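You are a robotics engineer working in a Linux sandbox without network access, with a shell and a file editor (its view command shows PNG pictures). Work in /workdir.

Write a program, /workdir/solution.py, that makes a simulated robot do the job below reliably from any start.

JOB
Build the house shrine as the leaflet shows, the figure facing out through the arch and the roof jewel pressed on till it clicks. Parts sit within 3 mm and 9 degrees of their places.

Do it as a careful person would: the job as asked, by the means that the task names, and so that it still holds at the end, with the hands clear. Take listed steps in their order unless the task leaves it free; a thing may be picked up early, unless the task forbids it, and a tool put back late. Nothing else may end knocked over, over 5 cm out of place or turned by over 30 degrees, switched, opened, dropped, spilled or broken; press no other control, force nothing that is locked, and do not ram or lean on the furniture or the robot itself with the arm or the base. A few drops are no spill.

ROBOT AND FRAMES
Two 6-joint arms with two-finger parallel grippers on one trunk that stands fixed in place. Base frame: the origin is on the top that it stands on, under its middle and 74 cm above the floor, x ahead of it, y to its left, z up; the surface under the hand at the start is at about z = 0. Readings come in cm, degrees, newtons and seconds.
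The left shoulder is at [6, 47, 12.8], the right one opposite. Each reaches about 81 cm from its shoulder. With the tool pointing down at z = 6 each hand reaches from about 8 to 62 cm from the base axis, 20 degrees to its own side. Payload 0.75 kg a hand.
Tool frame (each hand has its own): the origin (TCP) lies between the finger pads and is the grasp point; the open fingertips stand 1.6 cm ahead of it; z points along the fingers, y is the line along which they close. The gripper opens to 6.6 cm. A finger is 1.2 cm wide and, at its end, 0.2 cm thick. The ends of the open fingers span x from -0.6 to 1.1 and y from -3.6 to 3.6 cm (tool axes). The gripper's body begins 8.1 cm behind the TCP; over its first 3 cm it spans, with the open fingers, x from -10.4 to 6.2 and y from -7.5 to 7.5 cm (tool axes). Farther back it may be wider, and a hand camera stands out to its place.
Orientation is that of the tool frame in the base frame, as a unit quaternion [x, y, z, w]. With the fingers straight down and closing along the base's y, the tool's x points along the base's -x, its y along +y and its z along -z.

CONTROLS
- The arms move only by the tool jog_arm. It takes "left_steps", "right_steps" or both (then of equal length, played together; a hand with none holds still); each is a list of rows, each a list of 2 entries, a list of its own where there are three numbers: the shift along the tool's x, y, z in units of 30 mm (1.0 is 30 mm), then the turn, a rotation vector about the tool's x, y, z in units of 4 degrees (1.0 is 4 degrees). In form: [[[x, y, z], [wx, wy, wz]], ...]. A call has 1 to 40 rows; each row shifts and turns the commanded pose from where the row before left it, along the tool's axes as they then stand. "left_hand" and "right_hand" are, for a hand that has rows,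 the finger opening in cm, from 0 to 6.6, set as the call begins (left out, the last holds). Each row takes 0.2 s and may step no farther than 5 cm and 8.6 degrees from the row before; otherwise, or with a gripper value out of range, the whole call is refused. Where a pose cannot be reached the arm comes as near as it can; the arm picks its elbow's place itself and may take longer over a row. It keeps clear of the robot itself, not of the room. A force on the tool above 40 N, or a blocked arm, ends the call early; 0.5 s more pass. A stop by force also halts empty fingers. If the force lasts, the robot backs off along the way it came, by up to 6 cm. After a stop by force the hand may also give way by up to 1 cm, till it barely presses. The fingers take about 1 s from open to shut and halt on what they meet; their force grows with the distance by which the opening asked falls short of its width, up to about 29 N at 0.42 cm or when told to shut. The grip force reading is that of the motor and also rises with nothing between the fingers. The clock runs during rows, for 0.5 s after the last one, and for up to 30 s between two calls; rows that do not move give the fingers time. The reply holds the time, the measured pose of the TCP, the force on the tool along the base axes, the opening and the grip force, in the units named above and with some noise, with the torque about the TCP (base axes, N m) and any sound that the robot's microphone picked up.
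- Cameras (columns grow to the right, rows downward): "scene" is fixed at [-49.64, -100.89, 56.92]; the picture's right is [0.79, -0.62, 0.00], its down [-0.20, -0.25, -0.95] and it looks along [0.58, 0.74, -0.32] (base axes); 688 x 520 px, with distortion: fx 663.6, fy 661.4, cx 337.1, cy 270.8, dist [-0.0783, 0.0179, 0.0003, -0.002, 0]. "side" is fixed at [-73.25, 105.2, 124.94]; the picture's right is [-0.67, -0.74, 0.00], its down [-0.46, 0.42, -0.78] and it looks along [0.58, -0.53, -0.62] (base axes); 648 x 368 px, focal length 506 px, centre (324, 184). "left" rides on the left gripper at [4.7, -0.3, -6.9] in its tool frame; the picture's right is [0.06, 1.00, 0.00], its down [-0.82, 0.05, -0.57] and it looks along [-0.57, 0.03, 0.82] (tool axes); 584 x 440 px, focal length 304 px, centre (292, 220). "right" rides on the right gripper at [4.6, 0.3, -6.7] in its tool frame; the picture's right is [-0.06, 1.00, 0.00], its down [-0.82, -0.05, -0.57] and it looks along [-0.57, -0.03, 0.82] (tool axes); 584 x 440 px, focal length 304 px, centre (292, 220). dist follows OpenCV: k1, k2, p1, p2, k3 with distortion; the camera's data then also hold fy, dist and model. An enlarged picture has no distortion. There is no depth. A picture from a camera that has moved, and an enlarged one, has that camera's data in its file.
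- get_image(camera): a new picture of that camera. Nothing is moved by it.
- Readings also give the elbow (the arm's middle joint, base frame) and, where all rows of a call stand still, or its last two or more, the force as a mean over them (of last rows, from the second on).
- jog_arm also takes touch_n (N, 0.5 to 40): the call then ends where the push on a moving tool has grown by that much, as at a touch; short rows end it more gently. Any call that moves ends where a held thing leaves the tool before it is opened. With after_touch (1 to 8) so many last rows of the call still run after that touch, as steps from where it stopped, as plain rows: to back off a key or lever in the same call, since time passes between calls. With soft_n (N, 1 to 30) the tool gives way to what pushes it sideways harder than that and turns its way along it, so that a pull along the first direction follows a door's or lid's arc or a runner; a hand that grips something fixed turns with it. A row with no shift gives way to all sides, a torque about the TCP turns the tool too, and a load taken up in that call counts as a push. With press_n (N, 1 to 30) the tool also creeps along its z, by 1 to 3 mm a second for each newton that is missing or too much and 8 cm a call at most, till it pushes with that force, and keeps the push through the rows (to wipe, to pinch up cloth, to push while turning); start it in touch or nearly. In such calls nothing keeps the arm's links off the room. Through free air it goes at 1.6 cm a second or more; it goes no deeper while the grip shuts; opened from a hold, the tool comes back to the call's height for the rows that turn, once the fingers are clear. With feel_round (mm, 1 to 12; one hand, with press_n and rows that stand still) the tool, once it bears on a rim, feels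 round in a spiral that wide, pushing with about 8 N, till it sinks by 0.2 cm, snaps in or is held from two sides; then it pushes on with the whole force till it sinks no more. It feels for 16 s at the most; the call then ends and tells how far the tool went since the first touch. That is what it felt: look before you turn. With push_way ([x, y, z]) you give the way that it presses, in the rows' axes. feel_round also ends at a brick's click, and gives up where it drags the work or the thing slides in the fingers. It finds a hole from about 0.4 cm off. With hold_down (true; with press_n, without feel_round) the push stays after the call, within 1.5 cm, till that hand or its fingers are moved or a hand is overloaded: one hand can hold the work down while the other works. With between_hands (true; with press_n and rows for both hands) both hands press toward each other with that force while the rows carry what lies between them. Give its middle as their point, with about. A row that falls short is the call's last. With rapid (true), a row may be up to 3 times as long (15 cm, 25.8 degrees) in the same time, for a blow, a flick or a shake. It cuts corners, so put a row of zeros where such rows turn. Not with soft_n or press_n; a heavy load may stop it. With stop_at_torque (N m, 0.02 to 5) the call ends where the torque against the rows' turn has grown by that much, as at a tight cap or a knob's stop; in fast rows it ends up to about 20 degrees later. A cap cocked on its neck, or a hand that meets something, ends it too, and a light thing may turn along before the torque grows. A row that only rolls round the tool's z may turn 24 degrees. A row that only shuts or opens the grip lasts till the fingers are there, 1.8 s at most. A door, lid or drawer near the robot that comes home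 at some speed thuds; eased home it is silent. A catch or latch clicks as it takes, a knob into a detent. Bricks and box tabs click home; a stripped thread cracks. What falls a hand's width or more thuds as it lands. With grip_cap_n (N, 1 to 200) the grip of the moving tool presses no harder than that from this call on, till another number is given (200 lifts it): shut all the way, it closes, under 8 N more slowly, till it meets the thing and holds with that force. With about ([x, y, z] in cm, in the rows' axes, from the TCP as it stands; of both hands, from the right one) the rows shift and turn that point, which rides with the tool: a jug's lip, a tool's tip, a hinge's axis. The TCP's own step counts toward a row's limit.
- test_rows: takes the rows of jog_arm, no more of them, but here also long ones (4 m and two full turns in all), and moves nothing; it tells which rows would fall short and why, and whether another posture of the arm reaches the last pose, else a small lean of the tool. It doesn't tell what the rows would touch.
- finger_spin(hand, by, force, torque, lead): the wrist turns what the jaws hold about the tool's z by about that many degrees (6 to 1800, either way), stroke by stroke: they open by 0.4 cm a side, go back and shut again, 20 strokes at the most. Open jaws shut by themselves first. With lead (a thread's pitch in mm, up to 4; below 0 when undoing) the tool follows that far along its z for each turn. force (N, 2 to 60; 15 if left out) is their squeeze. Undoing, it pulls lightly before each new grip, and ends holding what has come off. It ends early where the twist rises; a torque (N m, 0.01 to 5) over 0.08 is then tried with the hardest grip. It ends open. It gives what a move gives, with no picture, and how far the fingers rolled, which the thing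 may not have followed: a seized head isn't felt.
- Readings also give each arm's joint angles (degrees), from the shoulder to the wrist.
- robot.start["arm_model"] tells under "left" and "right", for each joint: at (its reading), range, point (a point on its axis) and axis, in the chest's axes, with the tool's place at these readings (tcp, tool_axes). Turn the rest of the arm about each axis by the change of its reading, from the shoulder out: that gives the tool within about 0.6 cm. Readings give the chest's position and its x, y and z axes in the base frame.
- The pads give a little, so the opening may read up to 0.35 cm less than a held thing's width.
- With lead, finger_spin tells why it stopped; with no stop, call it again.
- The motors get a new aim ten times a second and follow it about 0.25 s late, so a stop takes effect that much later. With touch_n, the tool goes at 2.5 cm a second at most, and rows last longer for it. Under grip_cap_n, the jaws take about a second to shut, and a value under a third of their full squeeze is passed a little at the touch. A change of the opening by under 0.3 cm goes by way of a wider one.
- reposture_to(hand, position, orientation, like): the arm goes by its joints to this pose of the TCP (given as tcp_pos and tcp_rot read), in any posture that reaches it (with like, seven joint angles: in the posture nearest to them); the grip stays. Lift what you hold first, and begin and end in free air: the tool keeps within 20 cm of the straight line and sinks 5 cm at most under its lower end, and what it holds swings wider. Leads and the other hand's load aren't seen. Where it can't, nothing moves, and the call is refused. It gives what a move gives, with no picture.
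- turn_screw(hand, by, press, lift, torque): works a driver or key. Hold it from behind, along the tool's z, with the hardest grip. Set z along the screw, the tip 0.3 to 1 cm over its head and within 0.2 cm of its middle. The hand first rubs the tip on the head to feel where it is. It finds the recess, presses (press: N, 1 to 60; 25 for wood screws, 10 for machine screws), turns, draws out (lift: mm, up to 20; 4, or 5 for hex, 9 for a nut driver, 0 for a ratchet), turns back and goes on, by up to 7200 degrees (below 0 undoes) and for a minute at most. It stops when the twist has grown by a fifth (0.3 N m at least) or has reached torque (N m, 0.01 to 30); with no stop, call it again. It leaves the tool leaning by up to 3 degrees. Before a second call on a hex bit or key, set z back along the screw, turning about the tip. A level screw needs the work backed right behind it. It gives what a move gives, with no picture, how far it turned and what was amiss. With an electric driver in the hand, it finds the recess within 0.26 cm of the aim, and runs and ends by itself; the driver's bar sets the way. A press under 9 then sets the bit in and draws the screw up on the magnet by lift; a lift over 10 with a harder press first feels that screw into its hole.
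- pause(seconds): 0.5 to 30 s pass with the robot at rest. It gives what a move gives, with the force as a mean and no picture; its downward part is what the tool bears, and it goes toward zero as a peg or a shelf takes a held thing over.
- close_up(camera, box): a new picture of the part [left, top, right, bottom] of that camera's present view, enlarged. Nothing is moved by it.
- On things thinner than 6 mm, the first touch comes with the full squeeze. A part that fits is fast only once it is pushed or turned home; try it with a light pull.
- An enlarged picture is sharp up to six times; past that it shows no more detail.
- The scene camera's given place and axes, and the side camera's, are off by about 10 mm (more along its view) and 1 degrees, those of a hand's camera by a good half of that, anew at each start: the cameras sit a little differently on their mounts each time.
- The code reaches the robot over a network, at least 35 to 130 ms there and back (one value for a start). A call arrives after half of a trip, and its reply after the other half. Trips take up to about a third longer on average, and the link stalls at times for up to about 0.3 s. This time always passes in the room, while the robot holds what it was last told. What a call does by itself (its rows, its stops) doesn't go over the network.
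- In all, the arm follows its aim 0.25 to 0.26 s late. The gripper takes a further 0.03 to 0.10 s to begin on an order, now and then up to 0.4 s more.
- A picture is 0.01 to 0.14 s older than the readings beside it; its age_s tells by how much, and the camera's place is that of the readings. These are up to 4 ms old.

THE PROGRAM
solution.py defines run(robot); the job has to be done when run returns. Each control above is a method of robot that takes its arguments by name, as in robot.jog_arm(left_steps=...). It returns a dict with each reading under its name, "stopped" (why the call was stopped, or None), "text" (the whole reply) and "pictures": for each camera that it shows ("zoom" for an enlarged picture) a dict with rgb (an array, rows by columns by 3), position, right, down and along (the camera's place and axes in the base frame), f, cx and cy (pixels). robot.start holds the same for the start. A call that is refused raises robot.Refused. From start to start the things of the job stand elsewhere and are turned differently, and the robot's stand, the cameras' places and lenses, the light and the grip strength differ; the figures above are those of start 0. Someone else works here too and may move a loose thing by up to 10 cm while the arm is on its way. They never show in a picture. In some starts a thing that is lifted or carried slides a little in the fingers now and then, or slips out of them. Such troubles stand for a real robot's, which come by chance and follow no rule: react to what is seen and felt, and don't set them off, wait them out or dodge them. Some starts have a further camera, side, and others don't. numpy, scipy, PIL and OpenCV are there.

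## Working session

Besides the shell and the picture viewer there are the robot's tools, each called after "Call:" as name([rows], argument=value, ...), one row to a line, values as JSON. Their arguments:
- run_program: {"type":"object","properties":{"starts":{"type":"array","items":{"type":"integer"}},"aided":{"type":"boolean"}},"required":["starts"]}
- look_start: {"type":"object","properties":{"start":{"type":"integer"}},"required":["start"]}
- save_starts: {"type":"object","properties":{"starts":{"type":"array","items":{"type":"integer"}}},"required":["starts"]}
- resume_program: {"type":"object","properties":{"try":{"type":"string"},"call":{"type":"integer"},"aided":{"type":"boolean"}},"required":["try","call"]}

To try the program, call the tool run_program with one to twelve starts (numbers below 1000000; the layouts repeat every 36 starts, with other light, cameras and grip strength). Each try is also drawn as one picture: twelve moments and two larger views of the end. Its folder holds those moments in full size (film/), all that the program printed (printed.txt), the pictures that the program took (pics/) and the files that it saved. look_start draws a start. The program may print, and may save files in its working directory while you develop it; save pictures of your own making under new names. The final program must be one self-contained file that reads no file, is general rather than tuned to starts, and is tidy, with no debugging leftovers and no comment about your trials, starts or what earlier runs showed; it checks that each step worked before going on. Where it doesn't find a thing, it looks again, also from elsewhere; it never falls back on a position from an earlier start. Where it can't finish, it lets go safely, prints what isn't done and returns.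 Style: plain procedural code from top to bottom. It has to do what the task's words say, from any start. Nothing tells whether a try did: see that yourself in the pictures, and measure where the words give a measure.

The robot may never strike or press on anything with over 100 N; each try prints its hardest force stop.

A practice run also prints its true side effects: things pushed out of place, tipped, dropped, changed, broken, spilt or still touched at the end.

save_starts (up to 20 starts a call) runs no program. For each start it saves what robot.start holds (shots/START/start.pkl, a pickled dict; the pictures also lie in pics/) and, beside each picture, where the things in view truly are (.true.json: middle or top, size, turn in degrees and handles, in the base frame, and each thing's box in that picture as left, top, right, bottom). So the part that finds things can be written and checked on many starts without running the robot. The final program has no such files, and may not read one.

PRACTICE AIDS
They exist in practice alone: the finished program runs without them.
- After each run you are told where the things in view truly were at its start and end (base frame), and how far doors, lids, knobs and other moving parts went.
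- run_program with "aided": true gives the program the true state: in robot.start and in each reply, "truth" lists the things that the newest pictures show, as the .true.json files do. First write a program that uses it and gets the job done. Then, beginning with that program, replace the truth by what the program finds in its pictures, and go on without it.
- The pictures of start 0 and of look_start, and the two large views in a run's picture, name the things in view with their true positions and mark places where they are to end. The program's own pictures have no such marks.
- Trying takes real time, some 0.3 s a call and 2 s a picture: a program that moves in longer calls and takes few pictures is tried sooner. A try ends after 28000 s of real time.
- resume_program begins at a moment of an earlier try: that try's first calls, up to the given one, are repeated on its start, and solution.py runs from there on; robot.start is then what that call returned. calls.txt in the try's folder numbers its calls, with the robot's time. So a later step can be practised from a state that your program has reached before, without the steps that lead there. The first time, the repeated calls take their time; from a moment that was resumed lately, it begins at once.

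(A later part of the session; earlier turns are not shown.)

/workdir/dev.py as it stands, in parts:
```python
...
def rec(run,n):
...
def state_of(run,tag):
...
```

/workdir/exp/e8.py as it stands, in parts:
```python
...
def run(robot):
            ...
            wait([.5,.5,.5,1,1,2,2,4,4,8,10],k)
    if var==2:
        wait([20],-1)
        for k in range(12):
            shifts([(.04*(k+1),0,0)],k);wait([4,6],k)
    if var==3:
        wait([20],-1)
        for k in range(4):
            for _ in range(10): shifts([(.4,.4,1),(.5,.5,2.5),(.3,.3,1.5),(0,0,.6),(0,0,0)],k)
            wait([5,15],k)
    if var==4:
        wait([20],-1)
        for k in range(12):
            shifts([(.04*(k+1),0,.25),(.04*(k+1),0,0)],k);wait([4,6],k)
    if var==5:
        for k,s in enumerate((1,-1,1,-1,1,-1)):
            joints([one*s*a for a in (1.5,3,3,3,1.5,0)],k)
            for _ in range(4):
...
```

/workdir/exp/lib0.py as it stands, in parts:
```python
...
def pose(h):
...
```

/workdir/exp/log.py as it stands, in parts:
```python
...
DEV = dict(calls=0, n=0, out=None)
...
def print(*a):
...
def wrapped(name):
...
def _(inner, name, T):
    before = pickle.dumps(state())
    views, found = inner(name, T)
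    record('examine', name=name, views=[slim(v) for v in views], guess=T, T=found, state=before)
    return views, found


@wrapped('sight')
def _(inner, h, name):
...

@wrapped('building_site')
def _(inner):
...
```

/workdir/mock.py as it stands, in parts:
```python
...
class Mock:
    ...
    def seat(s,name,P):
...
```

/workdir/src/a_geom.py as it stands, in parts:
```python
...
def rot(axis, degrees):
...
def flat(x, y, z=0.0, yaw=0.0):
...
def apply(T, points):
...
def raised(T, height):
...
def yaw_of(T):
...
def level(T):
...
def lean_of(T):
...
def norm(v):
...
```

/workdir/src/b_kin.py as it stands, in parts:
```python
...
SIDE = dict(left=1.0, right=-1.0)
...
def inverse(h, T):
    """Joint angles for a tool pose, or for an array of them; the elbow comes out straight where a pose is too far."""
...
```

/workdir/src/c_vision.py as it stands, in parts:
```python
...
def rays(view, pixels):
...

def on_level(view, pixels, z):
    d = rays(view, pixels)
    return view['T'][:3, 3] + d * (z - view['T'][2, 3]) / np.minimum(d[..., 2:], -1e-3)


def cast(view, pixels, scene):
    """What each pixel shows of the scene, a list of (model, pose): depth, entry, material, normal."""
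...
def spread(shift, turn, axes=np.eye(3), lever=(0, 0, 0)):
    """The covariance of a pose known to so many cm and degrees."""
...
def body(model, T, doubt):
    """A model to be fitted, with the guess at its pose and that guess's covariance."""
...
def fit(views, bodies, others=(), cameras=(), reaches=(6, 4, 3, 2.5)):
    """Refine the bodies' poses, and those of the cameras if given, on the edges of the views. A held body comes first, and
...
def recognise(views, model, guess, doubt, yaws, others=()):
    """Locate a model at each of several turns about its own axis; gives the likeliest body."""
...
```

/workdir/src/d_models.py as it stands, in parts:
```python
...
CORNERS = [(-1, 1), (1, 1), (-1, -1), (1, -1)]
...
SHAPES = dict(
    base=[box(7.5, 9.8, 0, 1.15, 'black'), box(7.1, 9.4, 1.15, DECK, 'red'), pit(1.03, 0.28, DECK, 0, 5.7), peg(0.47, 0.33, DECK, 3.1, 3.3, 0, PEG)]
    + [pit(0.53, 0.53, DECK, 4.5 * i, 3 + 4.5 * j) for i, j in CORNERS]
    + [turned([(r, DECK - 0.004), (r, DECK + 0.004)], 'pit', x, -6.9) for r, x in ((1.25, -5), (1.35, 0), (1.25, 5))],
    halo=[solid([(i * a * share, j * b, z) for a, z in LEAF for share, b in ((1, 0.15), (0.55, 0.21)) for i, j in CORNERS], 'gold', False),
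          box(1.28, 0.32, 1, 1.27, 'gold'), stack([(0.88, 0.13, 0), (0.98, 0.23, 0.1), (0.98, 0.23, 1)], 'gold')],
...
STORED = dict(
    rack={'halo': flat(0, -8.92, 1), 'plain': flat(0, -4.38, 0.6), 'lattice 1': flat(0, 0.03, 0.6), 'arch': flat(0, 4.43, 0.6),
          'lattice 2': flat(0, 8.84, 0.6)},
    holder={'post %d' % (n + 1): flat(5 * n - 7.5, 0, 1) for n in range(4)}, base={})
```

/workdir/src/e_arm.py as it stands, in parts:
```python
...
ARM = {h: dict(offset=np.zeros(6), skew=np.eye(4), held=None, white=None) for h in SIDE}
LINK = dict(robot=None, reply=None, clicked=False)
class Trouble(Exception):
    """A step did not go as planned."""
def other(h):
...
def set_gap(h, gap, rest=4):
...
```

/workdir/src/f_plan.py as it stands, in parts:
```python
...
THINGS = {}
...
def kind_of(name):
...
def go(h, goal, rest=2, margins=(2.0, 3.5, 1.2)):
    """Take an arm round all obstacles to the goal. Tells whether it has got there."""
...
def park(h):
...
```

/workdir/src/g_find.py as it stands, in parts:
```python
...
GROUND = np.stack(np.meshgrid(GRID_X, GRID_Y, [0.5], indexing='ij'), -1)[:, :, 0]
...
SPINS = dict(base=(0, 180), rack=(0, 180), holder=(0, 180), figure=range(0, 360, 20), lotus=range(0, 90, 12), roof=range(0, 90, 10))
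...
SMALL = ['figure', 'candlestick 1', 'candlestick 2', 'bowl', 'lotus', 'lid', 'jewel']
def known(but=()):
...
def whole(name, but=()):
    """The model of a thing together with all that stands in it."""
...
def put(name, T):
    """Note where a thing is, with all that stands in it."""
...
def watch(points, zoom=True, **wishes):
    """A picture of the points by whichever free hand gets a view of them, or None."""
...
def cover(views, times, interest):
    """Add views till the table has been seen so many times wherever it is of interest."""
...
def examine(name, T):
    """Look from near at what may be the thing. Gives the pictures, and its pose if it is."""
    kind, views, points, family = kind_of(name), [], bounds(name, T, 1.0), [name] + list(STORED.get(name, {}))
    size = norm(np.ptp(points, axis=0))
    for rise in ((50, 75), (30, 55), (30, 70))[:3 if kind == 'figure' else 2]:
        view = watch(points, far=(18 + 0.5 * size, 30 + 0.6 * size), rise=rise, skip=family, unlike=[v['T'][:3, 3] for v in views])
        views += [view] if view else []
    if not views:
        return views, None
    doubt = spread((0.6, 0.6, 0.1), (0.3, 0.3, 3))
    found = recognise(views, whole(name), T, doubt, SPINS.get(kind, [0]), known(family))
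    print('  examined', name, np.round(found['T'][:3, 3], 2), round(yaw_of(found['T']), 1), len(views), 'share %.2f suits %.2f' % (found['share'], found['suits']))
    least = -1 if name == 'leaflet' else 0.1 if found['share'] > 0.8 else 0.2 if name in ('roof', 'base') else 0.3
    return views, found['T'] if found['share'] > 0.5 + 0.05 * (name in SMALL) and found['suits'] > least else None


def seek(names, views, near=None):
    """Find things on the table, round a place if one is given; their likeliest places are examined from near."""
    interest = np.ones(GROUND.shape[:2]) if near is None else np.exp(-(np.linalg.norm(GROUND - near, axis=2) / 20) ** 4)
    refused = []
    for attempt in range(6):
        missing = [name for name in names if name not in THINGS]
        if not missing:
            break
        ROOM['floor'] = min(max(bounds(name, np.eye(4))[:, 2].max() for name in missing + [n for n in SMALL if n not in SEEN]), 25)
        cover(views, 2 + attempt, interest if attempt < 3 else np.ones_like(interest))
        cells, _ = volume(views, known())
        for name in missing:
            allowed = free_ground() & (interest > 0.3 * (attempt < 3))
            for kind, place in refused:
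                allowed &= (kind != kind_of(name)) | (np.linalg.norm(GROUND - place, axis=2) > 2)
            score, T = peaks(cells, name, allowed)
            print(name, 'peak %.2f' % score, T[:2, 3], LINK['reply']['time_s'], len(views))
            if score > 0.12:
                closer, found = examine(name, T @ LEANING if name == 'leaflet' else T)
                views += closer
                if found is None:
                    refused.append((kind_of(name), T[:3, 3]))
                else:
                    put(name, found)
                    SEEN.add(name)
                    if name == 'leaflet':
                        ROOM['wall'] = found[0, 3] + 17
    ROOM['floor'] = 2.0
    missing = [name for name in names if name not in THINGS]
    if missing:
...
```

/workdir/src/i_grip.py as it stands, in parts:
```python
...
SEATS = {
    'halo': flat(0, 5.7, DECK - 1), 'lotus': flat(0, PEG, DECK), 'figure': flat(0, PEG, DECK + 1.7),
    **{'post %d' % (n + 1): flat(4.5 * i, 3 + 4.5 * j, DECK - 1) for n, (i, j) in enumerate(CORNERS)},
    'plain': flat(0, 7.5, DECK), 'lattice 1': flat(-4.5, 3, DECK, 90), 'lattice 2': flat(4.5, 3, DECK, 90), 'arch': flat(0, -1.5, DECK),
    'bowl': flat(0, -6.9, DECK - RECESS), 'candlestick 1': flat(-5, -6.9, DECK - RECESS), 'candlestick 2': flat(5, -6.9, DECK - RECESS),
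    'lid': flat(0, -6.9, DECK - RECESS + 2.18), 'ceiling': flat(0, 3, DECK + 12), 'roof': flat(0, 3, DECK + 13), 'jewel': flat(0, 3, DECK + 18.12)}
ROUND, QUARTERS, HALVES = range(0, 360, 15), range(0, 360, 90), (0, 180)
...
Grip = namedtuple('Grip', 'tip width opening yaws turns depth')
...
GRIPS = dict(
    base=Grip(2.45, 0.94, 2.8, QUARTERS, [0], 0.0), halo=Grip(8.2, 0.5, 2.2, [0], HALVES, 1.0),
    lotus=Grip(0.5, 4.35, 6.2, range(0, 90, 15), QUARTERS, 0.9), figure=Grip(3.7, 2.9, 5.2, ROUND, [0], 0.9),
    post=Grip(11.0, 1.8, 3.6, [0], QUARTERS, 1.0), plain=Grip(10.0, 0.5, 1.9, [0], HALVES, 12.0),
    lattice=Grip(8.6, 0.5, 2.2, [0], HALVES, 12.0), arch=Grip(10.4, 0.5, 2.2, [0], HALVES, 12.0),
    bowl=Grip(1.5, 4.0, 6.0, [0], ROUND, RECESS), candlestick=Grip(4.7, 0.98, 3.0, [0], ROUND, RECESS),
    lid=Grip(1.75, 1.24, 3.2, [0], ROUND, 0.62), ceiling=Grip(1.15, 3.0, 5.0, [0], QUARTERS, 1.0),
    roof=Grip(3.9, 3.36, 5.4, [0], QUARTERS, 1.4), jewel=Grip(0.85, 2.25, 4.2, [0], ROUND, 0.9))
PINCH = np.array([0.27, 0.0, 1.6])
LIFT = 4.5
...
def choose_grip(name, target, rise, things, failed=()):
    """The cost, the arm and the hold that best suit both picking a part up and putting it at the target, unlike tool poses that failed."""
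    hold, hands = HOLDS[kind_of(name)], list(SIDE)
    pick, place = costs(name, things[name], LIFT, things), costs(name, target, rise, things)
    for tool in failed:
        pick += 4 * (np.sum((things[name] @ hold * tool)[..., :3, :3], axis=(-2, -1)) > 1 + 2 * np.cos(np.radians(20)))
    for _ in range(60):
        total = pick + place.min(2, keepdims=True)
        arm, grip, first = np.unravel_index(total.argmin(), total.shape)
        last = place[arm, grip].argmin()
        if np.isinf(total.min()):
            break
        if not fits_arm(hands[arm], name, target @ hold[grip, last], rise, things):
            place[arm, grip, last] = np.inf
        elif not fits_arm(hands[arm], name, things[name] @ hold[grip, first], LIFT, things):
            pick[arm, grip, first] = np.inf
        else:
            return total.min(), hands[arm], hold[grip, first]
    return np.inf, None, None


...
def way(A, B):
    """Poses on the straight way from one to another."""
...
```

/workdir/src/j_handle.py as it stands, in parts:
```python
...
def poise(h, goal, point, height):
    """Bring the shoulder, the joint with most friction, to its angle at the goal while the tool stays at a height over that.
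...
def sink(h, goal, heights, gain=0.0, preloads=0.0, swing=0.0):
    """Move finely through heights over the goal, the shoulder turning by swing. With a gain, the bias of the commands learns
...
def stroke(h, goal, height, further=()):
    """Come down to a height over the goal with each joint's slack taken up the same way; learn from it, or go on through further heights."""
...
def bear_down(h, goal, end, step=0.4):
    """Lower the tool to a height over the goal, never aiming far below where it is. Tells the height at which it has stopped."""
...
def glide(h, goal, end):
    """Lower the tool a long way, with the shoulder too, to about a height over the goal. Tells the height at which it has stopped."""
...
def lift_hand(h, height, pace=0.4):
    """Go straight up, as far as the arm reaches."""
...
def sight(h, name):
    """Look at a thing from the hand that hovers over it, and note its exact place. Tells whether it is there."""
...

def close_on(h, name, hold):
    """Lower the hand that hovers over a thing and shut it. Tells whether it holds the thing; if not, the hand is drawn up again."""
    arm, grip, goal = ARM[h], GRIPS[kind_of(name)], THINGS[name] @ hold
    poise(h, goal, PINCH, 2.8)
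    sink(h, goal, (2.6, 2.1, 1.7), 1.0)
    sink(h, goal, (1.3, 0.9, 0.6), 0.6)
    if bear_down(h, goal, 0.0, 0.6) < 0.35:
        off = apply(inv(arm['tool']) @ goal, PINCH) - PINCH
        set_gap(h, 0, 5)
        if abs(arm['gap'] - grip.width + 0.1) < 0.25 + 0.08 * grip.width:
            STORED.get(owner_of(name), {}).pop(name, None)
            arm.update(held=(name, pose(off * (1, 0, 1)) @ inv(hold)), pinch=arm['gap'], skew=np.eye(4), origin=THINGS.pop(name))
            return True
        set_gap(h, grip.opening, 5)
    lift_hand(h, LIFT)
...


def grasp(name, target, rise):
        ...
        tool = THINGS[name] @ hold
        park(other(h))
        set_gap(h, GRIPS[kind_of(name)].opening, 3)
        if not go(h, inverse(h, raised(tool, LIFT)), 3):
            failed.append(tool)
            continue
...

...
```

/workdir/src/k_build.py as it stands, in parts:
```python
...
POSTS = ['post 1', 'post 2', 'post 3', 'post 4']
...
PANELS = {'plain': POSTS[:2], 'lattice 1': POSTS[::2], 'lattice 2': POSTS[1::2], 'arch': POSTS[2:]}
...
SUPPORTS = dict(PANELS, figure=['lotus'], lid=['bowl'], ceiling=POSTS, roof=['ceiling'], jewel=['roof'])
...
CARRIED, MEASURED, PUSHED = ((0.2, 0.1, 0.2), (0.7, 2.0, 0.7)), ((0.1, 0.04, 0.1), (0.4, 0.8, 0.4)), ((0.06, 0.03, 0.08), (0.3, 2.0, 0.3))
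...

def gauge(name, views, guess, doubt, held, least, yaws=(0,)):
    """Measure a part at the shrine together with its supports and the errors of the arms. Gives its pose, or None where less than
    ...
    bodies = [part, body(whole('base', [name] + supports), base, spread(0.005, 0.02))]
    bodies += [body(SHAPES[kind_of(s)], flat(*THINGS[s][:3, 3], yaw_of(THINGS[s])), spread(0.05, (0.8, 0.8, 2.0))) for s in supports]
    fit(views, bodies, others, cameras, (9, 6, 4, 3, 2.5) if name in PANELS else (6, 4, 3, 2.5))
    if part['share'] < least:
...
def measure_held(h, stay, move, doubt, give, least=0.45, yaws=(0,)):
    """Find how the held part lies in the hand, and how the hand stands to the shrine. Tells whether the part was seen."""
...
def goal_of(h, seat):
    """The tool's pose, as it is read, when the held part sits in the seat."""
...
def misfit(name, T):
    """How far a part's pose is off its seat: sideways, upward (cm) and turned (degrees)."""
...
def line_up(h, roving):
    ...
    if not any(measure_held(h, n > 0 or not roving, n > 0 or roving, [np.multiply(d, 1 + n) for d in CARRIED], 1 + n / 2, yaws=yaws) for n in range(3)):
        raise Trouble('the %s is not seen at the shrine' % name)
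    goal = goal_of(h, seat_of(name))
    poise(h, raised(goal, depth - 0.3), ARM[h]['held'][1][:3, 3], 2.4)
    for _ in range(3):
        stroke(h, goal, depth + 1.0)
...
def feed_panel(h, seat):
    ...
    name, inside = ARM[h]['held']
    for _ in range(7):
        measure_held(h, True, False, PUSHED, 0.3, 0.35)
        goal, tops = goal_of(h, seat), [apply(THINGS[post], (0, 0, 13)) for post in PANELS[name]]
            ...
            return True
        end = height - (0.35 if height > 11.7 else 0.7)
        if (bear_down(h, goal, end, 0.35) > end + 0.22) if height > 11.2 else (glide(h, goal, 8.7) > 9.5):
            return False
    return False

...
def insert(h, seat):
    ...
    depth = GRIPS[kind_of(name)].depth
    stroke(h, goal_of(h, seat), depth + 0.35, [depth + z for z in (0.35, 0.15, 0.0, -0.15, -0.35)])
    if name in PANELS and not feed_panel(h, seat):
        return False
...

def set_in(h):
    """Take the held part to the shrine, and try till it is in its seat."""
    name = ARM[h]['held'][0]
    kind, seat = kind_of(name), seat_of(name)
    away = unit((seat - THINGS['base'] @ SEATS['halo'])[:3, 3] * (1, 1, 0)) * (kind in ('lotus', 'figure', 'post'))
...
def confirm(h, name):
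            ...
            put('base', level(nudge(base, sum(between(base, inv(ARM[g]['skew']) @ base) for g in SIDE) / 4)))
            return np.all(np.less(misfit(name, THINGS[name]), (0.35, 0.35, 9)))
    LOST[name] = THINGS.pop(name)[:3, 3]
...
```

```bash
cd /workdir; grep -h "examined" runs/*/trace.txt | sed 's/.*examined //' | awk '{s=$(NF-2); u=$NF; if (s+u<1.15) print s+u, $0}' | grep -v leaflet | sort -n | cut -c1-110 | awk 'NR%1==0' | tail -70; echo; grep -h " sight " runs/*/trace.txt | sed 's/.*sight //' | awk '{for(i=1;i<NF;i++) if($i=="share"){s=$(i+1);u=$(i+3)}; if (s+u<1.05) print s+u, $0}' | sort -n | cut -c1-120
```

```text
0.08 roof [ 44.55 -55.57   0.01] 1.1 2 share 0.07 suits 0.01
0.1 roof [39.7  51.   -0.01] 20.5 2 share 0.09 suits 0.01
0.15 figure [ 25.98 -55.95   0.01] 81.7 3 share 0.10 suits 0.05
0.16 bowl [ 45.5  -47.85  -0.  ] -0.0 2 share 0.10 suits 0.06
0.17 bowl [ 32.83 -47.47   0.01] -0.0 2 share 0.09 suits 0.08
0.19 bowl [71.05 28.95  0.  ] 0.0 2 share 0.13 suits 0.06
0.2 base [20.46 -4.33 -0.03] 125.2 2 share 0.17 suits 0.03
0.21 base [19.43 -2.75 -0.  ] 148.5 2 share 0.18 suits 0.03
0.21 bowl [ 31.65 -46.8    0.03] -0.0 2 share 0.13 suits 0.08
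0.22 bowl [ 33.14 -51.96  -0.01] 0.0 2 share 0.12 suits 0.10
0.27 roof [51.99 40.3   0.01] 0.3 2 share 0.18 suits 0.09
0.28 bowl [ 32.96 -44.2   -0.01] -0.0 2 share 0.15 suits 0.13
0.31 base [23.3  -2.6  -0.01] -91.9 2 share 0.26 suits 0.05
0.35 base [25.65 -2.94  0.03] -65.3 2 share 0.28 suits 0.07
0.36 roof [51.6  39.97  0.02] 33.1 2 share 0.24 suits 0.12
0.39 lotus [ 32.02 -31.34   0.01] -1.8 2 share 0.24 suits 0.15
0.42 base [25.83 -3.93 -0.02] 104.7 2 share 0.36 suits 0.06
0.49 base [20.63 -7.89  0.05] -165.1 2 share 0.36 suits 0.13
0.54 rack [ 40.72 -30.62  -0.04] -8.2 2 share 0.36 suits 0.18
0.55 base [22.15 -4.91  0.01] -75.2 2 share 0.48 suits 0.07
0.64 base [22.22 -4.94 -0.08] -75.3 2 share 0.50 suits 0.14
0.82 base [22.24 -4.93 -0.07] -75.1 2 share 0.57 suits 0.25
0.83 roof [51.53 39.95 -0.03] 23.6 2 share 0.58 suits 0.25
0.84 base [22.28 -4.9  -0.  ] -75.1 2 share 0.64 suits 0.20
0.84 base [22.84 -6.86  0.01] -74.6 2 share 0.53 suits 0.31
0.85 roof [51.47 40.76 -0.02] 23.6 2 share 0.58 suits 0.27
0.87 base [22.2  -4.94 -0.06] -75.2 2 share 0.64 suits 0.23
0.95 roof [55.39 44.52 -0.13] 134.7 2 share 0.69 suits 0.26
0.97 roof [50.21 39.19  0.03] 60.0 2 share 0.74 suits 0.23
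0.97 roof [51.57 40.35 -0.01] 23.6 2 share 0.75 suits 0.22
1 roof [48.69 41.57  0.13] 15.6 2 share 0.76 suits 0.24
1.01 roof [51.7  40.22 -0.05] 23.3 2 share 0.81 suits 0.20
1.03 figure [ 16.14 -36.48  -0.  ] -75.1 3 share 0.74 suits 0.29
1.03 roof [44.68 41.77  0.16] 112.6 2 share 0.78 suits 0.25
1.04 figure [ 16.13 -36.47   0.02] -77.5 3 share 0.73 suits 0.31
1.04 figure [ 46.75 -16.05   0.  ] 72.2 3 share 0.67 suits 0.37
1.05 figure [ 44.74 -16.72  -0.06] 88.8 3 share 0.71 suits 0.34
1.05 jewel [25.46 -9.45 -0.01] -0.0 2 share 0.62 suits 0.43
1.05 roof [51.59 40.27 -0.  ] 23.6 2 share 0.77 suits 0.28
1.06 bowl [ 17.68 -17.86  -0.03] -0.0 2 share 0.98 suits 0.08
1.06 figure [ 16.13 -36.46   0.  ] -76.8 3 share 0.74 suits 0.32
1.06 figure [ 16.2  -36.46   0.  ] -77.2 3 share 0.75 suits 0.31
1.08 figure [16.12 -1.67 -0.11] -68.2 3 share 0.74 suits 0.34
1.08 figure [18.79 -5.33 -0.06] -161.9 3 share 0.71 suits 0.37
1.08 roof [45.23 48.3   0.22] 29.7 2 share 0.81 suits 0.27
1.09 figure [ 16.16 -36.43   0.01] -75.6 3 share 0.77 suits 0.32
1.09 figure [14.61 -2.39  0.07] -67.7 3 share 0.74 suits 0.35
1.09 roof [42.47 44.62  0.15] 39.6 2 share 0.81 suits 0.28
1.1 figure [ 16.12 -36.42   0.01] -76.4 3 share 0.78 suits 0.32
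1.1 figure [ 16.14 -36.52  -0.01] -79.1 3 share 0.74 suits 0.36
1.1 figure [ 16.15 -36.49   0.01] -77.9 3 share 0.76 suits 0.34
1.1 jewel [18.37 10.2  -0.  ] -0.0 2 share 0.62 suits 0.48
1.1 roof [46.48 38.29  0.05] 18.5 2 share 0.76 suits 0.34
1.11 figure [ 16.11 -36.46  -0.  ] -77.0 3 share 0.77 suits 0.34
1.11 figure [ 39.89 -47.95  -0.13] 165.7 3 share 0.74 suits 0.37
1.11 roof [48.6  41.57  0.1 ] 105.5 2 share 0.82 suits 0.29
1.12 figure [ 16.11 -36.49  -0.01] -80.8 3 share 0.79 suits 0.33
1.12 figure [ 16.15 -36.51  -0.04] -77.6 3 share 0.77 suits 0.35
1.12 figure [14.76 -2.54  0.04] -69.5 3 share 0.75 suits 0.37
1.12 roof [40.04 40.3   0.13] 95.4 2 share 0.80 suits 0.32
1.12 roof [53.22 38.62  0.13] 109.1 2 share 0.77 suits 0.35
1.13 figure [ 16.12 -36.47   0.01] -76.4 3 share 0.76 suits 0.37
1.13 figure [ 33.48 -11.24  -0.05] -48.3 3 share 0.75 suits 0.38
1.13 figure [ 58.69 -21.52  -0.13] -140.0 3 share 0.73 suits 0.40
1.13 figure [14.83 -2.55  0.05] -68.2 3 share 0.76 suits 0.37
1.13 rack [ 35.24 -15.08  -0.04] 24.0 2 share 0.71 suits 0.42
1.13 roof [40.99 38.22  0.1 ] 83.7 2 share 0.84 suits 0.29
1.13 roof [59.07 40.27  0.13] 79.1 2 share 0.79 suits 0.34
1.14 figure [ 50.33 -12.8   -0.04] 47.0 3 share 0.76 suits 0.38
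1.14 roof [44.64 41.86  0.19] 22.6 2 share 0.79 suits 0.35

0 1 jewel right False share 0.00 suits 0.00 [ 0.  0.  0. -0.  0. -0.]
0 108 ceiling left False share 0.00 suits 0.00 [0. 0. 0. 0. 0. 0.]
0 113 jewel left False share 0.00 suits 0.00 [ 0.  0.  0. -0.  0.  0.]
0 24 lotus left False share 0.00 suits 0.00 [ 0. -0. -0.  0. -0. -0.]
0.06 14 base right False share 0.05 suits 0.01 [ 0.21  0.14 -0.   -0.   -0.   -0.18]
0.11 106 ceiling left False share 0.07 suits 0.04 [ 0.49  0.87  0.03 -0.02  0.01  0.83]
0.21 15 base left False share 0.13 suits 0.08 [-0.43 -0.26  0.02 -0.02  0.02 -0.09]
0.64 14 figure right False share 0.37 suits 0.27 [ 0.64  0.91 -0.01 -0.05 -0.01  0.46]
0.88 13 figure left True share 0.68 suits 0.20 [ 0.07 -0.07 -0.01  0.06  0.07  0.12]
0.91 54 plain right True share 0.51 suits 0.40 [-0.05  0.2  -0.01 -0.08  0.01 -0.38]
0.93 63 lattice 1 right True share 0.45 suits 0.48 [-0.15 -0.24  0.05  0.16  0.09 -0.13]
0.95 31 bowl right False share 0.81 suits 0.14 [-0.06 -0.07 -0.15 -0.01  0.1   0.  ]
1 72 lattice 2 right True share 0.50 suits 0.50 [-0.15 -0.06  0.06  0.11  0.03 -0.05]
1.02 35 bowl right False share 0.84 suits 0.18 [ 0.06 -0.13 -0.11 -0.01  0.09  0.  ]
1.03 33 bowl right False share 0.85 suits 0.18 [ 0.05  0.   -0.12 -0.01  0.08  0.  ]
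1.03 54 plain right True share 0.48 suits 0.55 [ 0.05  0.05 -0.1  -0.1  -0.04 -0.21]
1.04 13 figure right True share 0.68 suits 0.36 [ 0.02  0.03  0.01 -0.03 -0.03  0.49]
1.04 60 lattice 1 right True share 0.59 suits 0.45 [ 0.06 -0.08  0.03 -0.1   0.06 -0.66]
```

```bash
cd /workdir; python - <<'E'
import re
def sub(path, old, new, count=1):
    s=open(path).read()
    assert s.count(old)>=1, (path, old)
    open(path,'w').write(s.replace(old,new,count))

sub('src/g_find.py', '''    size = norm(np.ptp(points, axis=0))
    for rise in ((50, 75), (30, 55), (30, 70))[:3 if kind == 'figure' else 2]:
        view = watch(points, far=(18 + 0.5 * size, 30 + 0.6 * size), rise=rise, skip=family, unlike=[v['T'][:3, 3] for v in views])
        views += [view] if view else []
    if not views:
        return views, None
    doubt = spread((0.6, 0.6, 0.1), (0.3, 0.3, 3))
    found = recognise(views, whole(name), T, doubt, SPINS.get(kind, [0]), known(family))
    print('  examined', name, np.round(found['T'][:3, 3], 2), round(yaw_of(found['T']), 1), len(views), 'share %.2f suits %.2f' % (found['share'], found['suits']))
    least = -1 if name == 'leaflet' else 0.1 if found['share'] > 0.8 else 0.2 if name in ('roof', 'base') else 0.3
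    return views, found['T'] if found['share'] > 0.5 + 0.05 * (name in SMALL) and found['suits'] > least else None
''', '''    size = norm(np.ptp(points, axis=0))
    for _ in range(2):
        fresh = []
        for rise in ((50, 75), (30, 55), (30, 70))[:3 if kind == 'figure' else 2]:
            eyes = [v['T'][:3, 3] for v in views + fresh]
            view = watch(points, far=(18 + 0.5 * size, 30 + 0.6 * size), rise=rise, skip=family, unlike=eyes)
            fresh += [view] if view else []
        if not fresh:
            break
        views += fresh
        found = recognise(fresh, whole(name), T, spread((0.6, 0.6, 0.1), (0.3, 0.3, 3)), SPINS.get(kind, [0]), known(family))
        if found['share'] > 0.55 and (found['share'] + found['suits'] > 0.88 or name == 'leaflet'):
            return views, found['T']
        if found['share'] < 0.3:
            break
        T = found['T'] if name == 'leaflet' else level(found['T'])
    return views, None
''')
sub('src/g_find.py', "for attempt in range(6):", "for attempt in range(9):")
sub('src/g_find.py', "cover(views, 2 + attempt, interest", "cover(views, 2 + min(attempt, 4), interest")
sub('src/g_find.py', '''            for kind, place in refused:
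                allowed &= (kind != kind_of(name)) | (np.linalg.norm(GROUND - place, axis=2) > 2)
''', '''            for kind, place, when in refused:
                if kind == kind_of(name) and attempt - when < 6:
                    allowed &= np.linalg.norm(GROUND - place, axis=2) > 2 + 0.5 * when
''')
sub('src/g_find.py', "            print(name, 'peak %.2f' % score, T[:2, 3], LINK['reply']['time_s'], len(views))\n", "")
sub('src/g_find.py', "refused.append((kind_of(name), T[:3, 3]))", "refused.append((kind_of(name), T[:3, 3], attempt))")
sub('src/c_vision.py', '''def on_level(view, pixels, z):
    d = rays(view, pixels)
    return view['T'][:3, 3] + d * (z - view['T'][2, 3]) / np.minimum(d[..., 2:], -1e-3)


''', '')
sub('exp/log.py', '''    views, found = inner(name, T)
''', '''    old = globals()['recognise']

    def spy(views, *a):
        b = old(views, *a)
        print('  examined', name, np.round(b['T'][:3, 3], 2), round(yaw_of(b['T']), 1), len(views), 'share %.2f suits %.2f' % (b['share'], b['suits']))
        return b
    globals()['recognise'] = spy
    try:
        views, found = inner(name, T)
    finally:
        globals()['recognise'] = old
''')
sub('exp/log.py', '''@wrapped('sight')''', '''@wrapped('peaks')
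def _(inner, cells, name, *a):
    score, T = inner(cells, name, *a)
    if a:
        print(name, 'peak %.2f' % score, T[:2, 3])
    return score, T


@wrapped('sight')''')
E
grep -n "on_level" -r src exp/log.py mock.py plan.py dev.py; cat mock.py | head -150; cat plan.py
```

```text
"""kinematic stand-in for the robot: python mock.py LAYOUT [exp]"""
import sys,time,types,numpy as np,cv2
import layouts as W
from layouts import *
rng=np.random.default_rng(5)
class Mock:
    class Refused(Exception): pass
    def __init__(s,n):
        layout(n);s.T={k:T.copy() for k,T in THINGS.items()};s.t=0;s.calls=0;s.pics=0;s.cpu=0
        for k in s.T:
            if k!='leaflet': s.T[k]=flat(*s.T[k][:2,3],0,yaw_of(s.T[k]))
        for o,parts in STORED0.items():
            for k,P in parts.items(): s.T[k]=s.T[o]@P
        s.a={}
        for h in SIDE:
            T=pose((33,12*SIDE[h],23),aim(0));q=inverse(h,T)
            s.a[h]=dict(q=q,cmd=T,gap=6.6,held=None,off=rng.normal(size=6)*(.4,.5,.5,1.5,2,2),mount=nudge(MOUNT0[h],rng.normal(size=6)*(.2,.2,.4,.005,.005,.005)))
        s.worst={}
        s.start=dict(s.reply(),pictures={h:s.picture(h) for h in SIDE})
    def tool(s,h): return forward(h,s.a[h]['q']+s.a[h]['off'])
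    def reply(s,stopped=None,text=''):
        r=dict(stopped=stopped,text=text,time_s=round(s.t,1))
        for h,a in s.a.items():
            T=forward(h,a['q']);r.update({h+'_tcp_pos':np.round(T[:3,3],2).tolist(),h+'_tcp_rot':np.round(Rotation.from_matrix(T[:3,:3]).as_quat(),3).tolist(),h+'_finger_gap':a['gap'],h+'_gripper_force':0,h+'_ft_force':[0,0,0]})
        return r
    def seat(s,name,P):
        L=inv(s.T['base'])@P
        return min([S for n,S in SEATS.items() if kind_of(n)==kind_of(name)],key=lambda S:norm((S-L)[:2,3]),default=pose((0,0,99)))
    def floor(s,name,P):
        if name=='base': return 0
        L=inv(s.T['base'])@P
        if abs(L[0,3])>7.5 or abs(L[1,3])>9.8: return 0
        S=s.seat(name,P);d=GRIPS[kind_of(name)].depth
        if norm(L[:2,3]-S[:2,3])>1.5: return 0
        off=(L-S)[:2,3]
        if name in PANELS: off=np.array([max(abs((inv(S)@L@pose((x,0,0)))[1,3]) for x in (-3.8,3.8))*2,(inv(S)@L)[0,3]*.7])
        return S[2,3] if norm(off)<.15 or P[2,3]<S[2,3]+d-.15 else S[2,3]+d
    def jog_arm(s,**k):
        t0=time.process_time();s.calls+=1;text=''
        for h,a in s.a.items():
            rows=k.get(h+'_steps')
            if not rows: continue
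            assert len(rows)<=40
            if h+'_hand' in k:
                g=k[h+'_hand'];T=s.tool(h)
                if g==0 and not a['held']:
                    a['gap']=0.
                    for n,P in s.T.items():
                        G=GRIPS.get(kind_of(n))
                        if G:
                            p=apply(inv(P)@T,PINCH)-(0,2.7*(n=='base'),G.tip)
                            if norm(p)<1.0:
                                print('   [mock] grasp',n,np.round(p,2));y=apply(inv(T)@P,(0,2.7*(n=='base'),G.tip))[1]
                                a['held']=(n,pose((0,-y,0))@inv(T)@P);a['gap']=G.width-.1
                elif g>0:
                    if a['held']:
                        n=a['held'][0];P=s.T[n];a['held']=None;S=s.T['base']@s.seat(n,P)
                        if norm(P[:3,3]-S[:3,3])<2:
                            print('   [mock] release',n,np.round(between(S,nearest_turn(n,P,S))*DEG,2));s.T[n]=flat(*S[:3,3],yaw_of(P))
                        else: print('   [mock] put down',n,np.round(P[:3,3],2));s.T[n]=level(P)
                    a['gap']=g
            for sh,tu in rows:
                if norm(sh)*3>5 or norm(tu)*4>8.6: raise s.Refused(f'row too long {sh} {tu}')
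                a['cmd']=a['cmd']@pose(np.array(sh)*3,from_vec(np.radians(np.array(tu)*4)))
                c=inverse(h,a['cmd'])
                if norm(between(forward(h,c),a['cmd']))>.05: print('   [mock] UNREACHABLE');a['cmd']=forward(h,c)
                band=np.array([.2,.6,.5,.2,.3,.15])*(1+.12*rng.normal(size=6))
                a['q']=c+np.clip(a['q']-c,-band,band);s.t+=.2
                if a['held']:
                    n,I=a['held'];P=s.tool(h)@I;f=s.floor(n,P)
                    if n=='jewel' and f>15 and P[2,3]<f-.2: text='heard: snap'
                    if P[2,3]<f: a['q']=inverse(h,raised(s.tool(h),f-P[2,3]))-a['off']
                    s.T[n]=s.tool(h)@I
                o=other(h);ARM[o].update(q=s.a[o]['q']+s.a[o]['off'],gap=s.a[o]['gap'],held=s.a[o]['held'])
                c=clearance(h,a['q']+a['off'],hand_balls(a['gap']),obstacles(h,[a['held'][0]] if a['held'] else [],s.T))[0]
                if c<-.05 and s.worst.get(s.calls,0)>c:
                    s.worst[s.calls]=c;f,l=arm_balls(h,a['q']+a['off'],hand_balls(a['gap']));B=np.r_[f,l[7:]]
                    print('   [mock] near',round(c,2),np.round(s.tool(h)[:3,3],1),[(n,int(np.argmin(d)),len(f),round(d.min(),1)) for n in s.T for d in [box_distance(B[:,:3],obstacles(h,things={n:s.T[n]},partner=False))-B[:,3]] if d.min()<0],round(ball_distance(B,obstacles(h)['balls']),1))
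            if s.calls in s.worst: print('   [mock] COLLISION',h,s.calls,round(s.worst[s.calls],2),np.round(s.tool(h)[:3,3],1))
        s.t+=.6;s.cpu+=time.process_time()-t0
        return s.reply(text=text)
    def picture(s,h,box=None):
        t0=time.process_time();s.pics+=1
        f,c=304.,np.array([292.,220.])
        if box is not None:
            k=584/(box[2]-box[0]);f*=k;c=(c-box[:2])*k
        v=dict(T=s.tool(h)@s.a[h]['mount'],f=f,c=c)
        d=rays(v,np.stack(np.meshgrid(np.arange(584)+.5,np.arange(440)+.5),-1)).astype(np.float32)
        depth=np.full((440,584),1e3,np.float32);img=np.zeros((440,584,3),np.float32)+COLOURS['table']
        for model,T in [(SHAPES[kind_of(n)],T) for n,T in s.T.items()]+[(fingers(a['gap']),s.tool(g)) for g,a in s.a.items()]:
            eye=apply(inv(T),v['T'][:3,3])
            for piece in model:
                P=apply(T,piece['points'])
                if ((P-v['T'][:3,3])@v['T'][:3,2]).max()<.5: continue
                uv=project(v,P);(x0,y0),(x1,y1)=np.clip([uv.min(0),uv.max(0)+1],0,(584,440)).astype(int)
                if x1<=x0 or y1<=y0: continue
                N=piece['planes'][:,:3]@T[:3,:3].T;rate=d[y0:y1,x0:x1]@N.T.astype(np.float32)
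                t=np.float32(-(piece['planes'][:,:3]@eye+piece['planes'][:,3]))/np.where(abs(rate)<1e-9,1e-9,rate)
                en=np.where(rate<0,t,-1e9);first=en.max(2)
                hit=(first<np.where(rate>=0,t,1e9).min(2))&(first>0)&(first<depth[y0:y1,x0:x1])
                depth[y0:y1,x0:x1][hit]=first[hit]
                img[y0:y1,x0:x1][hit]=np.outer(.85+.2*N[en.argmax(2)[hit]]@np.array([.5,.3,.8]),COLOURS[piece['stuff']])
        img=np.clip(cv2.GaussianBlur(img,(0,0),.8)+rng.normal(size=img.shape)*2,0,255).astype(np.uint8)
        R=forward(h,s.a[h]['q'])@MOUNT0[h];s.cpu+=time.process_time()-t0
        return dict(rgb=img,position=R[:3,3],right=R[:3,0],down=R[:3,1],along=R[:3,2],f=f,cx=c[0],cy=c[1])
    def get_image(s,camera): s.calls+=1;return dict(s.reply(),pictures={camera:s.picture(camera)})
    def close_up(s,camera,box): s.calls+=1;return dict(s.reply(),pictures={'zoom':s.picture(camera,np.array(box))})
if __name__=='__main__':
    n=int(sys.argv[1]);M=Mock(n);G={'MOCK':M}
    for f in sorted(glob.glob('/workdir/src/*.py'))+sys.argv[2:]: exec(compile(open(f).read(),f,'exec'),G)
    os.makedirs(f'/tmp/mock_start{n}',exist_ok=True);os.chdir(f'/tmp/mock_start{n}')
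    try: G['run'](M)
    finally: print('sim',M.t,'calls',M.calls,'pics',M.pics,'cpu',time.process_time()-M.cpu,'mock cpu',M.cpu)
"""planning-only rehearsal: python plan.py LAYOUT..."""
import sys,time,traceback
import dev
from layouts import *
G=dev.__dict__
OUT=[]
rng=np.random.default_rng(0)
def note(*a): OUT.append(' '.join(str(x) for x in a))
def play_(h,commands,rest=2,**o):
    arm=ARM[h]
    for q in commands:
        tr,ft=body_room(forward(h,q))
        if slack(h,q)<-4 and q[2]>20: note('LIMIT',h,np.round(q))
        if ft<-.5: W['foot']=min(W.get('foot',0),round(float(ft),1))
        arm.update(q=np.array(q),command=np.array(q),tool=forward(h,q))
    if h+'_hand' in o: arm['gap']=o[h+'_hand'] or GRIPS[kind_of(W['name'])].width-.1
    W['t']+=.2*(len(commands)+rest)+.6
    return True
G['play']=play_;G['BAND'][:]=0;G['DRAG'][:]=0
G['sight']=lambda h,name:True
G['skewed_look']=lambda h,points,give:dict(partner=ARM[other(h)]['q'].copy(),hand=[])
def gauge_(name,views,guess,doubt,held,least,yaws=(0,)):
    if held: return guess
    return nudge(guess,rng.normal(size=6)*(.04,.04,.03,.008,.008,.008))
G['gauge']=gauge_
G['look']=lambda h,p=None:dict(T=camera(h)['T'])
def examine_(name,T):
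    if not watch(bounds(name,T,1.),far=(30,45),rise=(50,75),skip=[name]+list(STORED.get(name,{}))): note('NOWATCH',name)
    return [],nudge(T,rng.normal(size=6)*(.3,.3,0,0,0,.02))
G['examine']=examine_
def press_(h,f): LINK['clicked']=ARM[h]['held'][0]=='jewel'
G['press']=press_
def feed_(h,seat): glide(h,goal_of(h,seat),.7);return True
G['feed_panel']=feed_
if os.environ.get('FAST'):
    def observe_(h,name,T,stay,move,give=1.): return []
    G['observe']=observe_
def wrap_(name,f):
    inner=G[name];G[name]=lambda *a,**k:f(inner,*a,**k)
def face_(inner,h,*a,**k):
    r=inner(h,*a,**k)
    if not r: note('noface',W.get('name'),h)
    return r
wrap_('face',face_)
def go_(inner,h,*a,**k):
    r=inner(h,*a,**k)
    if not r: note('nogo',W.get('name'),h,len(a))
    return r
wrap_('go',go_)
def grasp_(inner,name,target,rise):
    W['name']=name;c=choose_grip(name,target,rise,THINGS)[0]
    if c>4: note('cost',name,round(c,1))
    h=inner(name,target,rise);ft=body_room(ARM[h]['tool'])[1]
    if ft<.5: note('foot',name,round(ft,1))
    return h
wrap_('grasp',grasp_)
def aside_(inner,name,site):
    r=inner(name,site);note('aside' if r else 'NOASIDE',name);return r
wrap_('shift_aside',aside_)
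def site_(inner,*a):
    r=inner(*a);note('site',np.round(r[0][:2,3]),round(wrap(yaw_of(r[0])-yaw_of(THINGS['base']))));return r
wrap_('building_site',site_)
G['print']=lambda *a:note('PRINT',*a)
for arg in sys.argv[1:]:
    s=int(arg);layout(s%36);rng=np.random.default_rng(s);W=dict(t=0);OUT.clear();LINK['clicked']=False;LOST.clear();t0=time.process_time()
    for h in SIDE: ARM[h].update(offset=rng.normal(size=6)*(.8,.3,.4,2.5,1.5,2),skew=np.eye(4))
    if s>=36:
        for n in SMALL+['base','roof','ceiling','rack','holder']: put(n,nudge(THINGS[n],rng.normal(size=6)*(.25,.25,0,0,0,.01)))
    try:
        prepare_site()
        for name in SEATS: seat_part(name)
    except Exception as e: note('FAILED',repr(e),*([] if isinstance(e,Trouble) else [traceback.format_exc()]))
    print(s,'t %d cpu %d'%(W['t'],time.process_time()-t0),W.get('foot',''),'|','; '.join(OUT),flush=True)
```

```bash
cd /workdir; python - <<'E'
def sub(path, old, new, count=1):
    s=open(path).read()
    assert s.count(old)>=1, (path, old)
    open(path,'w').write(s.replace(old,new,count))

sub('src/i_grip.py', "jewel=Grip(0.85, 2.25, 4.2, [0], ROUND, 0.9))", "jewel=Grip(0.85, 2.25, 4.2, [0], ROUND, 0.9),\n    pin=Grip(13.3, 0.7, 6.0, [0], HALVES, 0.0))")
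sub('src/i_grip.py', '''    for tool in failed:
''', '''    pick[[ARM[h]['held'] is not None for h in hands]] = np.inf
    for tool in failed:
''')
sub('src/j_handle.py', '''def close_on(h, name, hold):
    """Lower the hand that hovers over a thing and shut it. Tells whether it holds the thing; if not, the hand is drawn up again."""
    arm, grip, goal = ARM[h], GRIPS[kind_of(name)], THINGS[name] @ hold
    poise(h, goal, PINCH, 2.8)
    sink(h, goal, (2.6, 2.1, 1.7), 1.0)
    sink(h, goal, (1.3, 0.9, 0.6), 0.6)
    if bear_down(h, goal, 0.0, 0.6) < 0.35:
''', '''def hover(h, tool, opening):
    """Bring an open hand over a tool pose, the other arm making way. Tells whether it has got there."""
    park(other(h))
    set_gap(h, opening, 3)
    return go(h, inverse(h, raised(tool, LIFT)), 3)


def lower_hand(h, goal):
    """Come down on a tool pose from hovering. Tells whether nothing was in the way."""
    poise(h, goal, PINCH, 2.8)
    sink(h, goal, (2.6, 2.1, 1.7), 1.0)
    sink(h, goal, (1.3, 0.9, 0.6), 0.6)
    return bear_down(h, goal, 0.0, 0.6) < 0.35


def close_on(h, name, hold):
    """Lower the hand that hovers over a thing and shut it. Tells whether it holds the thing; if not, the hand is drawn up again."""
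    arm, grip, goal = ARM[h], GRIPS[kind_of(name)], THINGS[name] @ hold
    if lower_hand(h, goal):
''')
sub('src/j_handle.py', '''        park(other(h))
        set_gap(h, GRIPS[kind_of(name)].opening, 3)
        if not go(h, inverse(h, raised(tool, LIFT)), 3):
''', '''        if not hover(h, tool, GRIPS[kind_of(name)].opening):
''')

sub('src/k_build.py', '''def gauge(name, views''', '''def support_body(views, name, scene):
    """A support as a body to be fitted. A post stands upright in its hole, or leans outward where the views clearly show that."""
    doubt, found = spread(0.05, (0.8, 0.8, 2.0)), []
    if name not in POSTS:
        return body(SHAPES[kind_of(name)], flat(*THINGS[name][:3, 3], yaw_of(THINGS[name])), doubt)
    i, j = CORNERS[POSTS.index(name)]
    foot = THINGS['base'] @ raised(SEATS[name], 1)
    for axis, degrees in [('x', 0)] + [(axis, sign * lean) for axis, sign in (('x', -j), ('y', i)) for lean in (3.5, 5.5, 7.5)]:
        found.append(body(SHAPES['post'], foot @ pose(R=rot(axis, degrees)) @ flat(0, 0, -1, yaw_of(STORED['base'][name])), doubt))
        fit([view for view in views if view['anchored']], found[-1:], scene)
        if found[0]['share'] > 0.7 or found[0]['counts'][:, 1].sum() < 40:
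            break
    best = max(found, key=lambda b: b['share'])
    return best if best['share'] > max(0.7, found[0]['share'] + 0.15) else found[0]


def leaning():
    return [post for post in POSTS if post in STORED['base'] and lean_of(STORED['base'][post]) > 2.8]


def gauge(name, views''')
sub('src/k_build.py', '''    bodies += [body(SHAPES[kind_of(s)], flat(*THINGS[s][:3, 3], yaw_of(THINGS[s])), spread(0.05, (0.8, 0.8, 2.0))) for s in supports]
''', '''    bodies += [support_body(views, s, others + [(model, part['T']), (whole('base', [name, s]), base)]) for s in supports]
''')
sub('src/k_build.py', '''        raise Trouble('the %s is not seen at the shrine' % name)
''', '''        raise Trouble('the %s is not seen at the shrine' % name)
    if leaning():
        raise Trouble('the %s leans' % leaning()[0])
''')
sub('src/k_build.py', '''    for _ in range(7):
        measure_held(h, True, False, PUSHED, 0.3, 0.35)''', '''    for _ in range(10):
        measure_held(h, True, False, PUSHED, 0.3, 0.35)''')
sub('src/k_build.py', '''        end = height - (0.35 if height > 11.7 else 0.7)
        if (bear_down(h, goal, end, 0.35) > end + 0.22) if height > 11.2 else (glide(h, goal, 8.7) > 9.5):
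            return False
''', '''        if height > 11.72:
            moves = bear_down(h, goal, height - 0.2, 0.22) < height - 0.08
        elif height > 11.2:
            moves = bear_down(h, goal, height - 0.7, 0.35) < height - 0.48
        else:
            moves = glide(h, goal, 8.7) < 9.5
        if not moves:
            return False
''')
sub('src/k_build.py', '''    stroke(h, goal_of(h, seat), depth + 0.35, [depth + z for z in (0.35, 0.15, 0.0, -0.15, -0.35)])
''', '''    start = depth + (0.6 if name in PANELS else 0.35)
    stroke(h, goal_of(h, seat), start, [start - z for z in (0.0, 0.2, 0.35, 0.5, 0.7)])
''')
sub('src/k_build.py', '''def set_in(h):
    """Take the held part to the shrine, and try till it is in its seat."""
    name = ARM[h]['held'][0]
''', '''def right_post(post):
    """Stand a leaning post up again by closing a free hand loosely round the place of its pin."""
    x, y = np.abs(STORED['base'][post][:2, 2])
    place, grip = SEATS[post] @ flat(0, 0, 0, 90 * (x > y)), GRIPS['pin']
    pin = THINGS['base'] @ place
    _, h, hold = choose_grip('pin', pin, LIFT, {**THINGS, 'pin': pin})
    if h and hover(h, pin @ hold, grip.opening) and sight(h, post):
        if lower_hand(h, THINGS['base'] @ place @ hold):
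            set_gap(h, grip.width + 0.2, 6)
            set_gap(h, grip.opening, 5)
        lift_hand(h, LIFT)
    STORED['base'][post] = SEATS[post]
    put('base', level(THINGS['base']))


def set_in(h):
    """Take the held part to the shrine, and try till it is in its seat."""
    name = ARM[h]['held'][0]
    for post in leaning():
        right_post(post)
''')
E
cat > t.py <<'E'
import sys
from dev import *
import dev, time
for run in sys.argv[1:]:
    for f in sorted(glob.glob(f'runs/{run}/rec/*_gauge_arch*')+glob.glob(f'runs/{run}/rec/*_gauge_ceil*')+glob.glob(f'runs/{run}/rec/*_gauge_plain*')+glob.glob(f'runs/{run}/rec/*_gauge_latt*')):
        n=int(os.path.basename(f)[:3]); R=rec(run,n); t=time.time()
        T=gauge(R['name'],R['views'],R['guess'],R['doubt'],R['held'],R['least'],R['yaws'])
        tops=[apply(STORED['base'][s],(0,0,13))[:2]-SEATS[s][:2,3] for s in SUPPORTS[R['name']]]
        if np.abs(tops).max()>.2 or (T is None)!=(R['T'] is None): print(run[-4:],n,R['name'][:4],T is None,*tops,leaning(),'%.1f s'%(time.time()-t),flush=True)
E
(OMP_NUM_THREADS=1 python t.py 029_start1057 029_start1049 029_start1051 > /tmp/o1 &  OMP_NUM_THREADS=1 python t.py 029_start1046 029_start1054 029_start1058 029_start1071 > /tmp/o2; wait); cat /tmp/o1 /tmp/o2
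```

```text
1057 58 plai False [-0.02  0.33] [-0.    0.06] [] 0.7 s
1057 80 arch False [-1.52 -0.01] [ 0.04 -0.1 ] ['post 3'] 0.8 s
1057 81 arch False [-1.48  0.06] [ 0.03 -0.06] ['post 3'] 0.7 s
1057 82 arch False [-1.47  0.07] [ 0.05 -0.05] ['post 3'] 0.8 s
1057 83 arch False [-1.49  0.05] [ 0.16 -0.06] ['post 3'] 0.8 s
1057 84 arch False [-1.45  0.06] [ 0.02 -0.01] ['post 3'] 0.8 s
1057 85 arch False [-1.45  0.06] [0.13 0.01] ['post 3'] 1.1 s
1057 86 arch False [-1.45  0.03] [-0.06  0.02] ['post 3'] 0.8 s
1057 87 arch False [-1.45  0.02] [-0.07  0.05] ['post 3'] 0.8 s
1057 88 arch False [-1.46  0.02] [0.12 0.09] ['post 3'] 0.8 s
1057 89 arch False [-1.49  0.06] [0.08 0.04] ['post 3'] 0.9 s
1057 90 arch False [-1.54 -0.  ] [ 0.03 -0.01] ['post 3'] 0.9 s
1057 114 ceil False [-0.04 -0.01] [0.05 0.  ] [-1.55  0.21] [ 0.09 -0.04] ['post 3'] 1.2 s
1057 115 ceil False [0. 0.] [-0. -0.] [-1.53  0.2 ] [ 0.28 -0.02] ['post 3'] 0.8 s
1057 116 ceil False [-0.25 -0.03] [ 0.06 -0.01] [-1.6   0.22] [ 0.1  -0.01] ['post 3'] 0.7 s
1057 117 ceil False [-0.22 -0.03] [ 0.08 -0.01] [-1.59  0.23] [ 0.11 -0.02] ['post 3'] 0.8 s
1057 119 ceil False [0. 0.] [ 0.   -0.03] [-1.75  0.15] [0.16 0.04] ['post 3'] 0.6 s
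1051 56 plai False [0.05 0.23] [ 0.01 -0.01] [] 0.9 s
1046 62 plai False [0.04 0.08] [ 1.21 -0.19] ['post 2'] 0.6 s
1046 69 plai False [-0.58 -0.01] [ 0.09 -0.03] [] 0.9 s
1046 77 latt False [-0.02  0.23] [0.   0.02] [] 0.9 s
1054 61 plai False [-0.23  0.02] [-0.03 -0.  ] [] 0.8 s
1054 79 latt False [ 0.22 -0.05] [ 0.13 -0.09] [] 0.9 s
1054 119 ceil False [-0.05  0.04] [-0.01  0.  ] [-0.21  0.05] [-0. -0.] [] 0.7 s
1071 67 latt False [-0.25  0.16] [-0.05 -0.27] [] 1.0 s
```

```bash
cd /workdir; python - <<'E'
def sub(path, old, new, count=1):
    s=open(path).read()
    assert s.count(old)>=1, (path, old)
    open(path,'w').write(s.replace(old,new,count))
sub('src/k_build.py', "return np.all(np.less(misfit(name, THINGS[name]), (0.35, 0.35, 9)))", "return np.all(np.less(misfit(name, THINGS[name]), (0.35, 0.35, 9))) and not leaning()")
sub('exp/log.py', '''@wrapped('building_site')''', '''@wrapped('right_post')
def _(inner, post):
    print('  righting', post, apply(STORED['base'][post], (0, 0, 13))[:2] - SEATS[post][:2, 3])
    DEV['score'] += 'R'
    inner(post)


@wrapped('building_site')''')
E
cat > t.py <<'E'
import sys
from dev import *
for s in (1046,1049,1051,1054,1057,1058,1071):
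    state_of(f'029_start{s}','lattice2')
    out=[]
    for post in POSTS:
        for turn in (0,90):
            pin=THINGS['base']@SEATS[post]@flat(0,0,0,turn); c=[]
            for h in SIDE:
                ARM[h]['held']=None; ARM[other(h)]['held']=('arch',np.eye(4))
                c.append(choose_grip('pin',pin,LIFT,{**THINGS,'pin':pin})[0])
            out.append('%.0f/%.0f'%tuple(c))
    print(s,THINGS['base'][:2,3],*out)
E
python t.py
```

```text
1046 [22.77  1.04] 2/3 2/4 2/2 5/3 2/2 0/1 2/2 5/0
1049 [24.75 -4.98] 3/2 inf/2 2/2 2/2 3/2 inf/0 2/2 1/1
1051 [24.72 -4.86] 2/2 3/2 2/2 inf/2 2/2 1/1 2/2 inf/0
1054 [24.4  -4.86] 3/2 inf/2 2/2 2/1 3/2 inf/0 2/2 1/1
1057 [22.38 -4.83] 2/2 2/2 2/2 inf/2 2/2 1/1 2/2 inf/0
1058 [22.57 -6.88] 2/2 3/2 3/2 inf/2 2/2 2/0 3/2 inf/0
1071 [22.75 -0.92] 2/2 2/3 3/2 5/2 2/2 0/1 3/2 3/0
```

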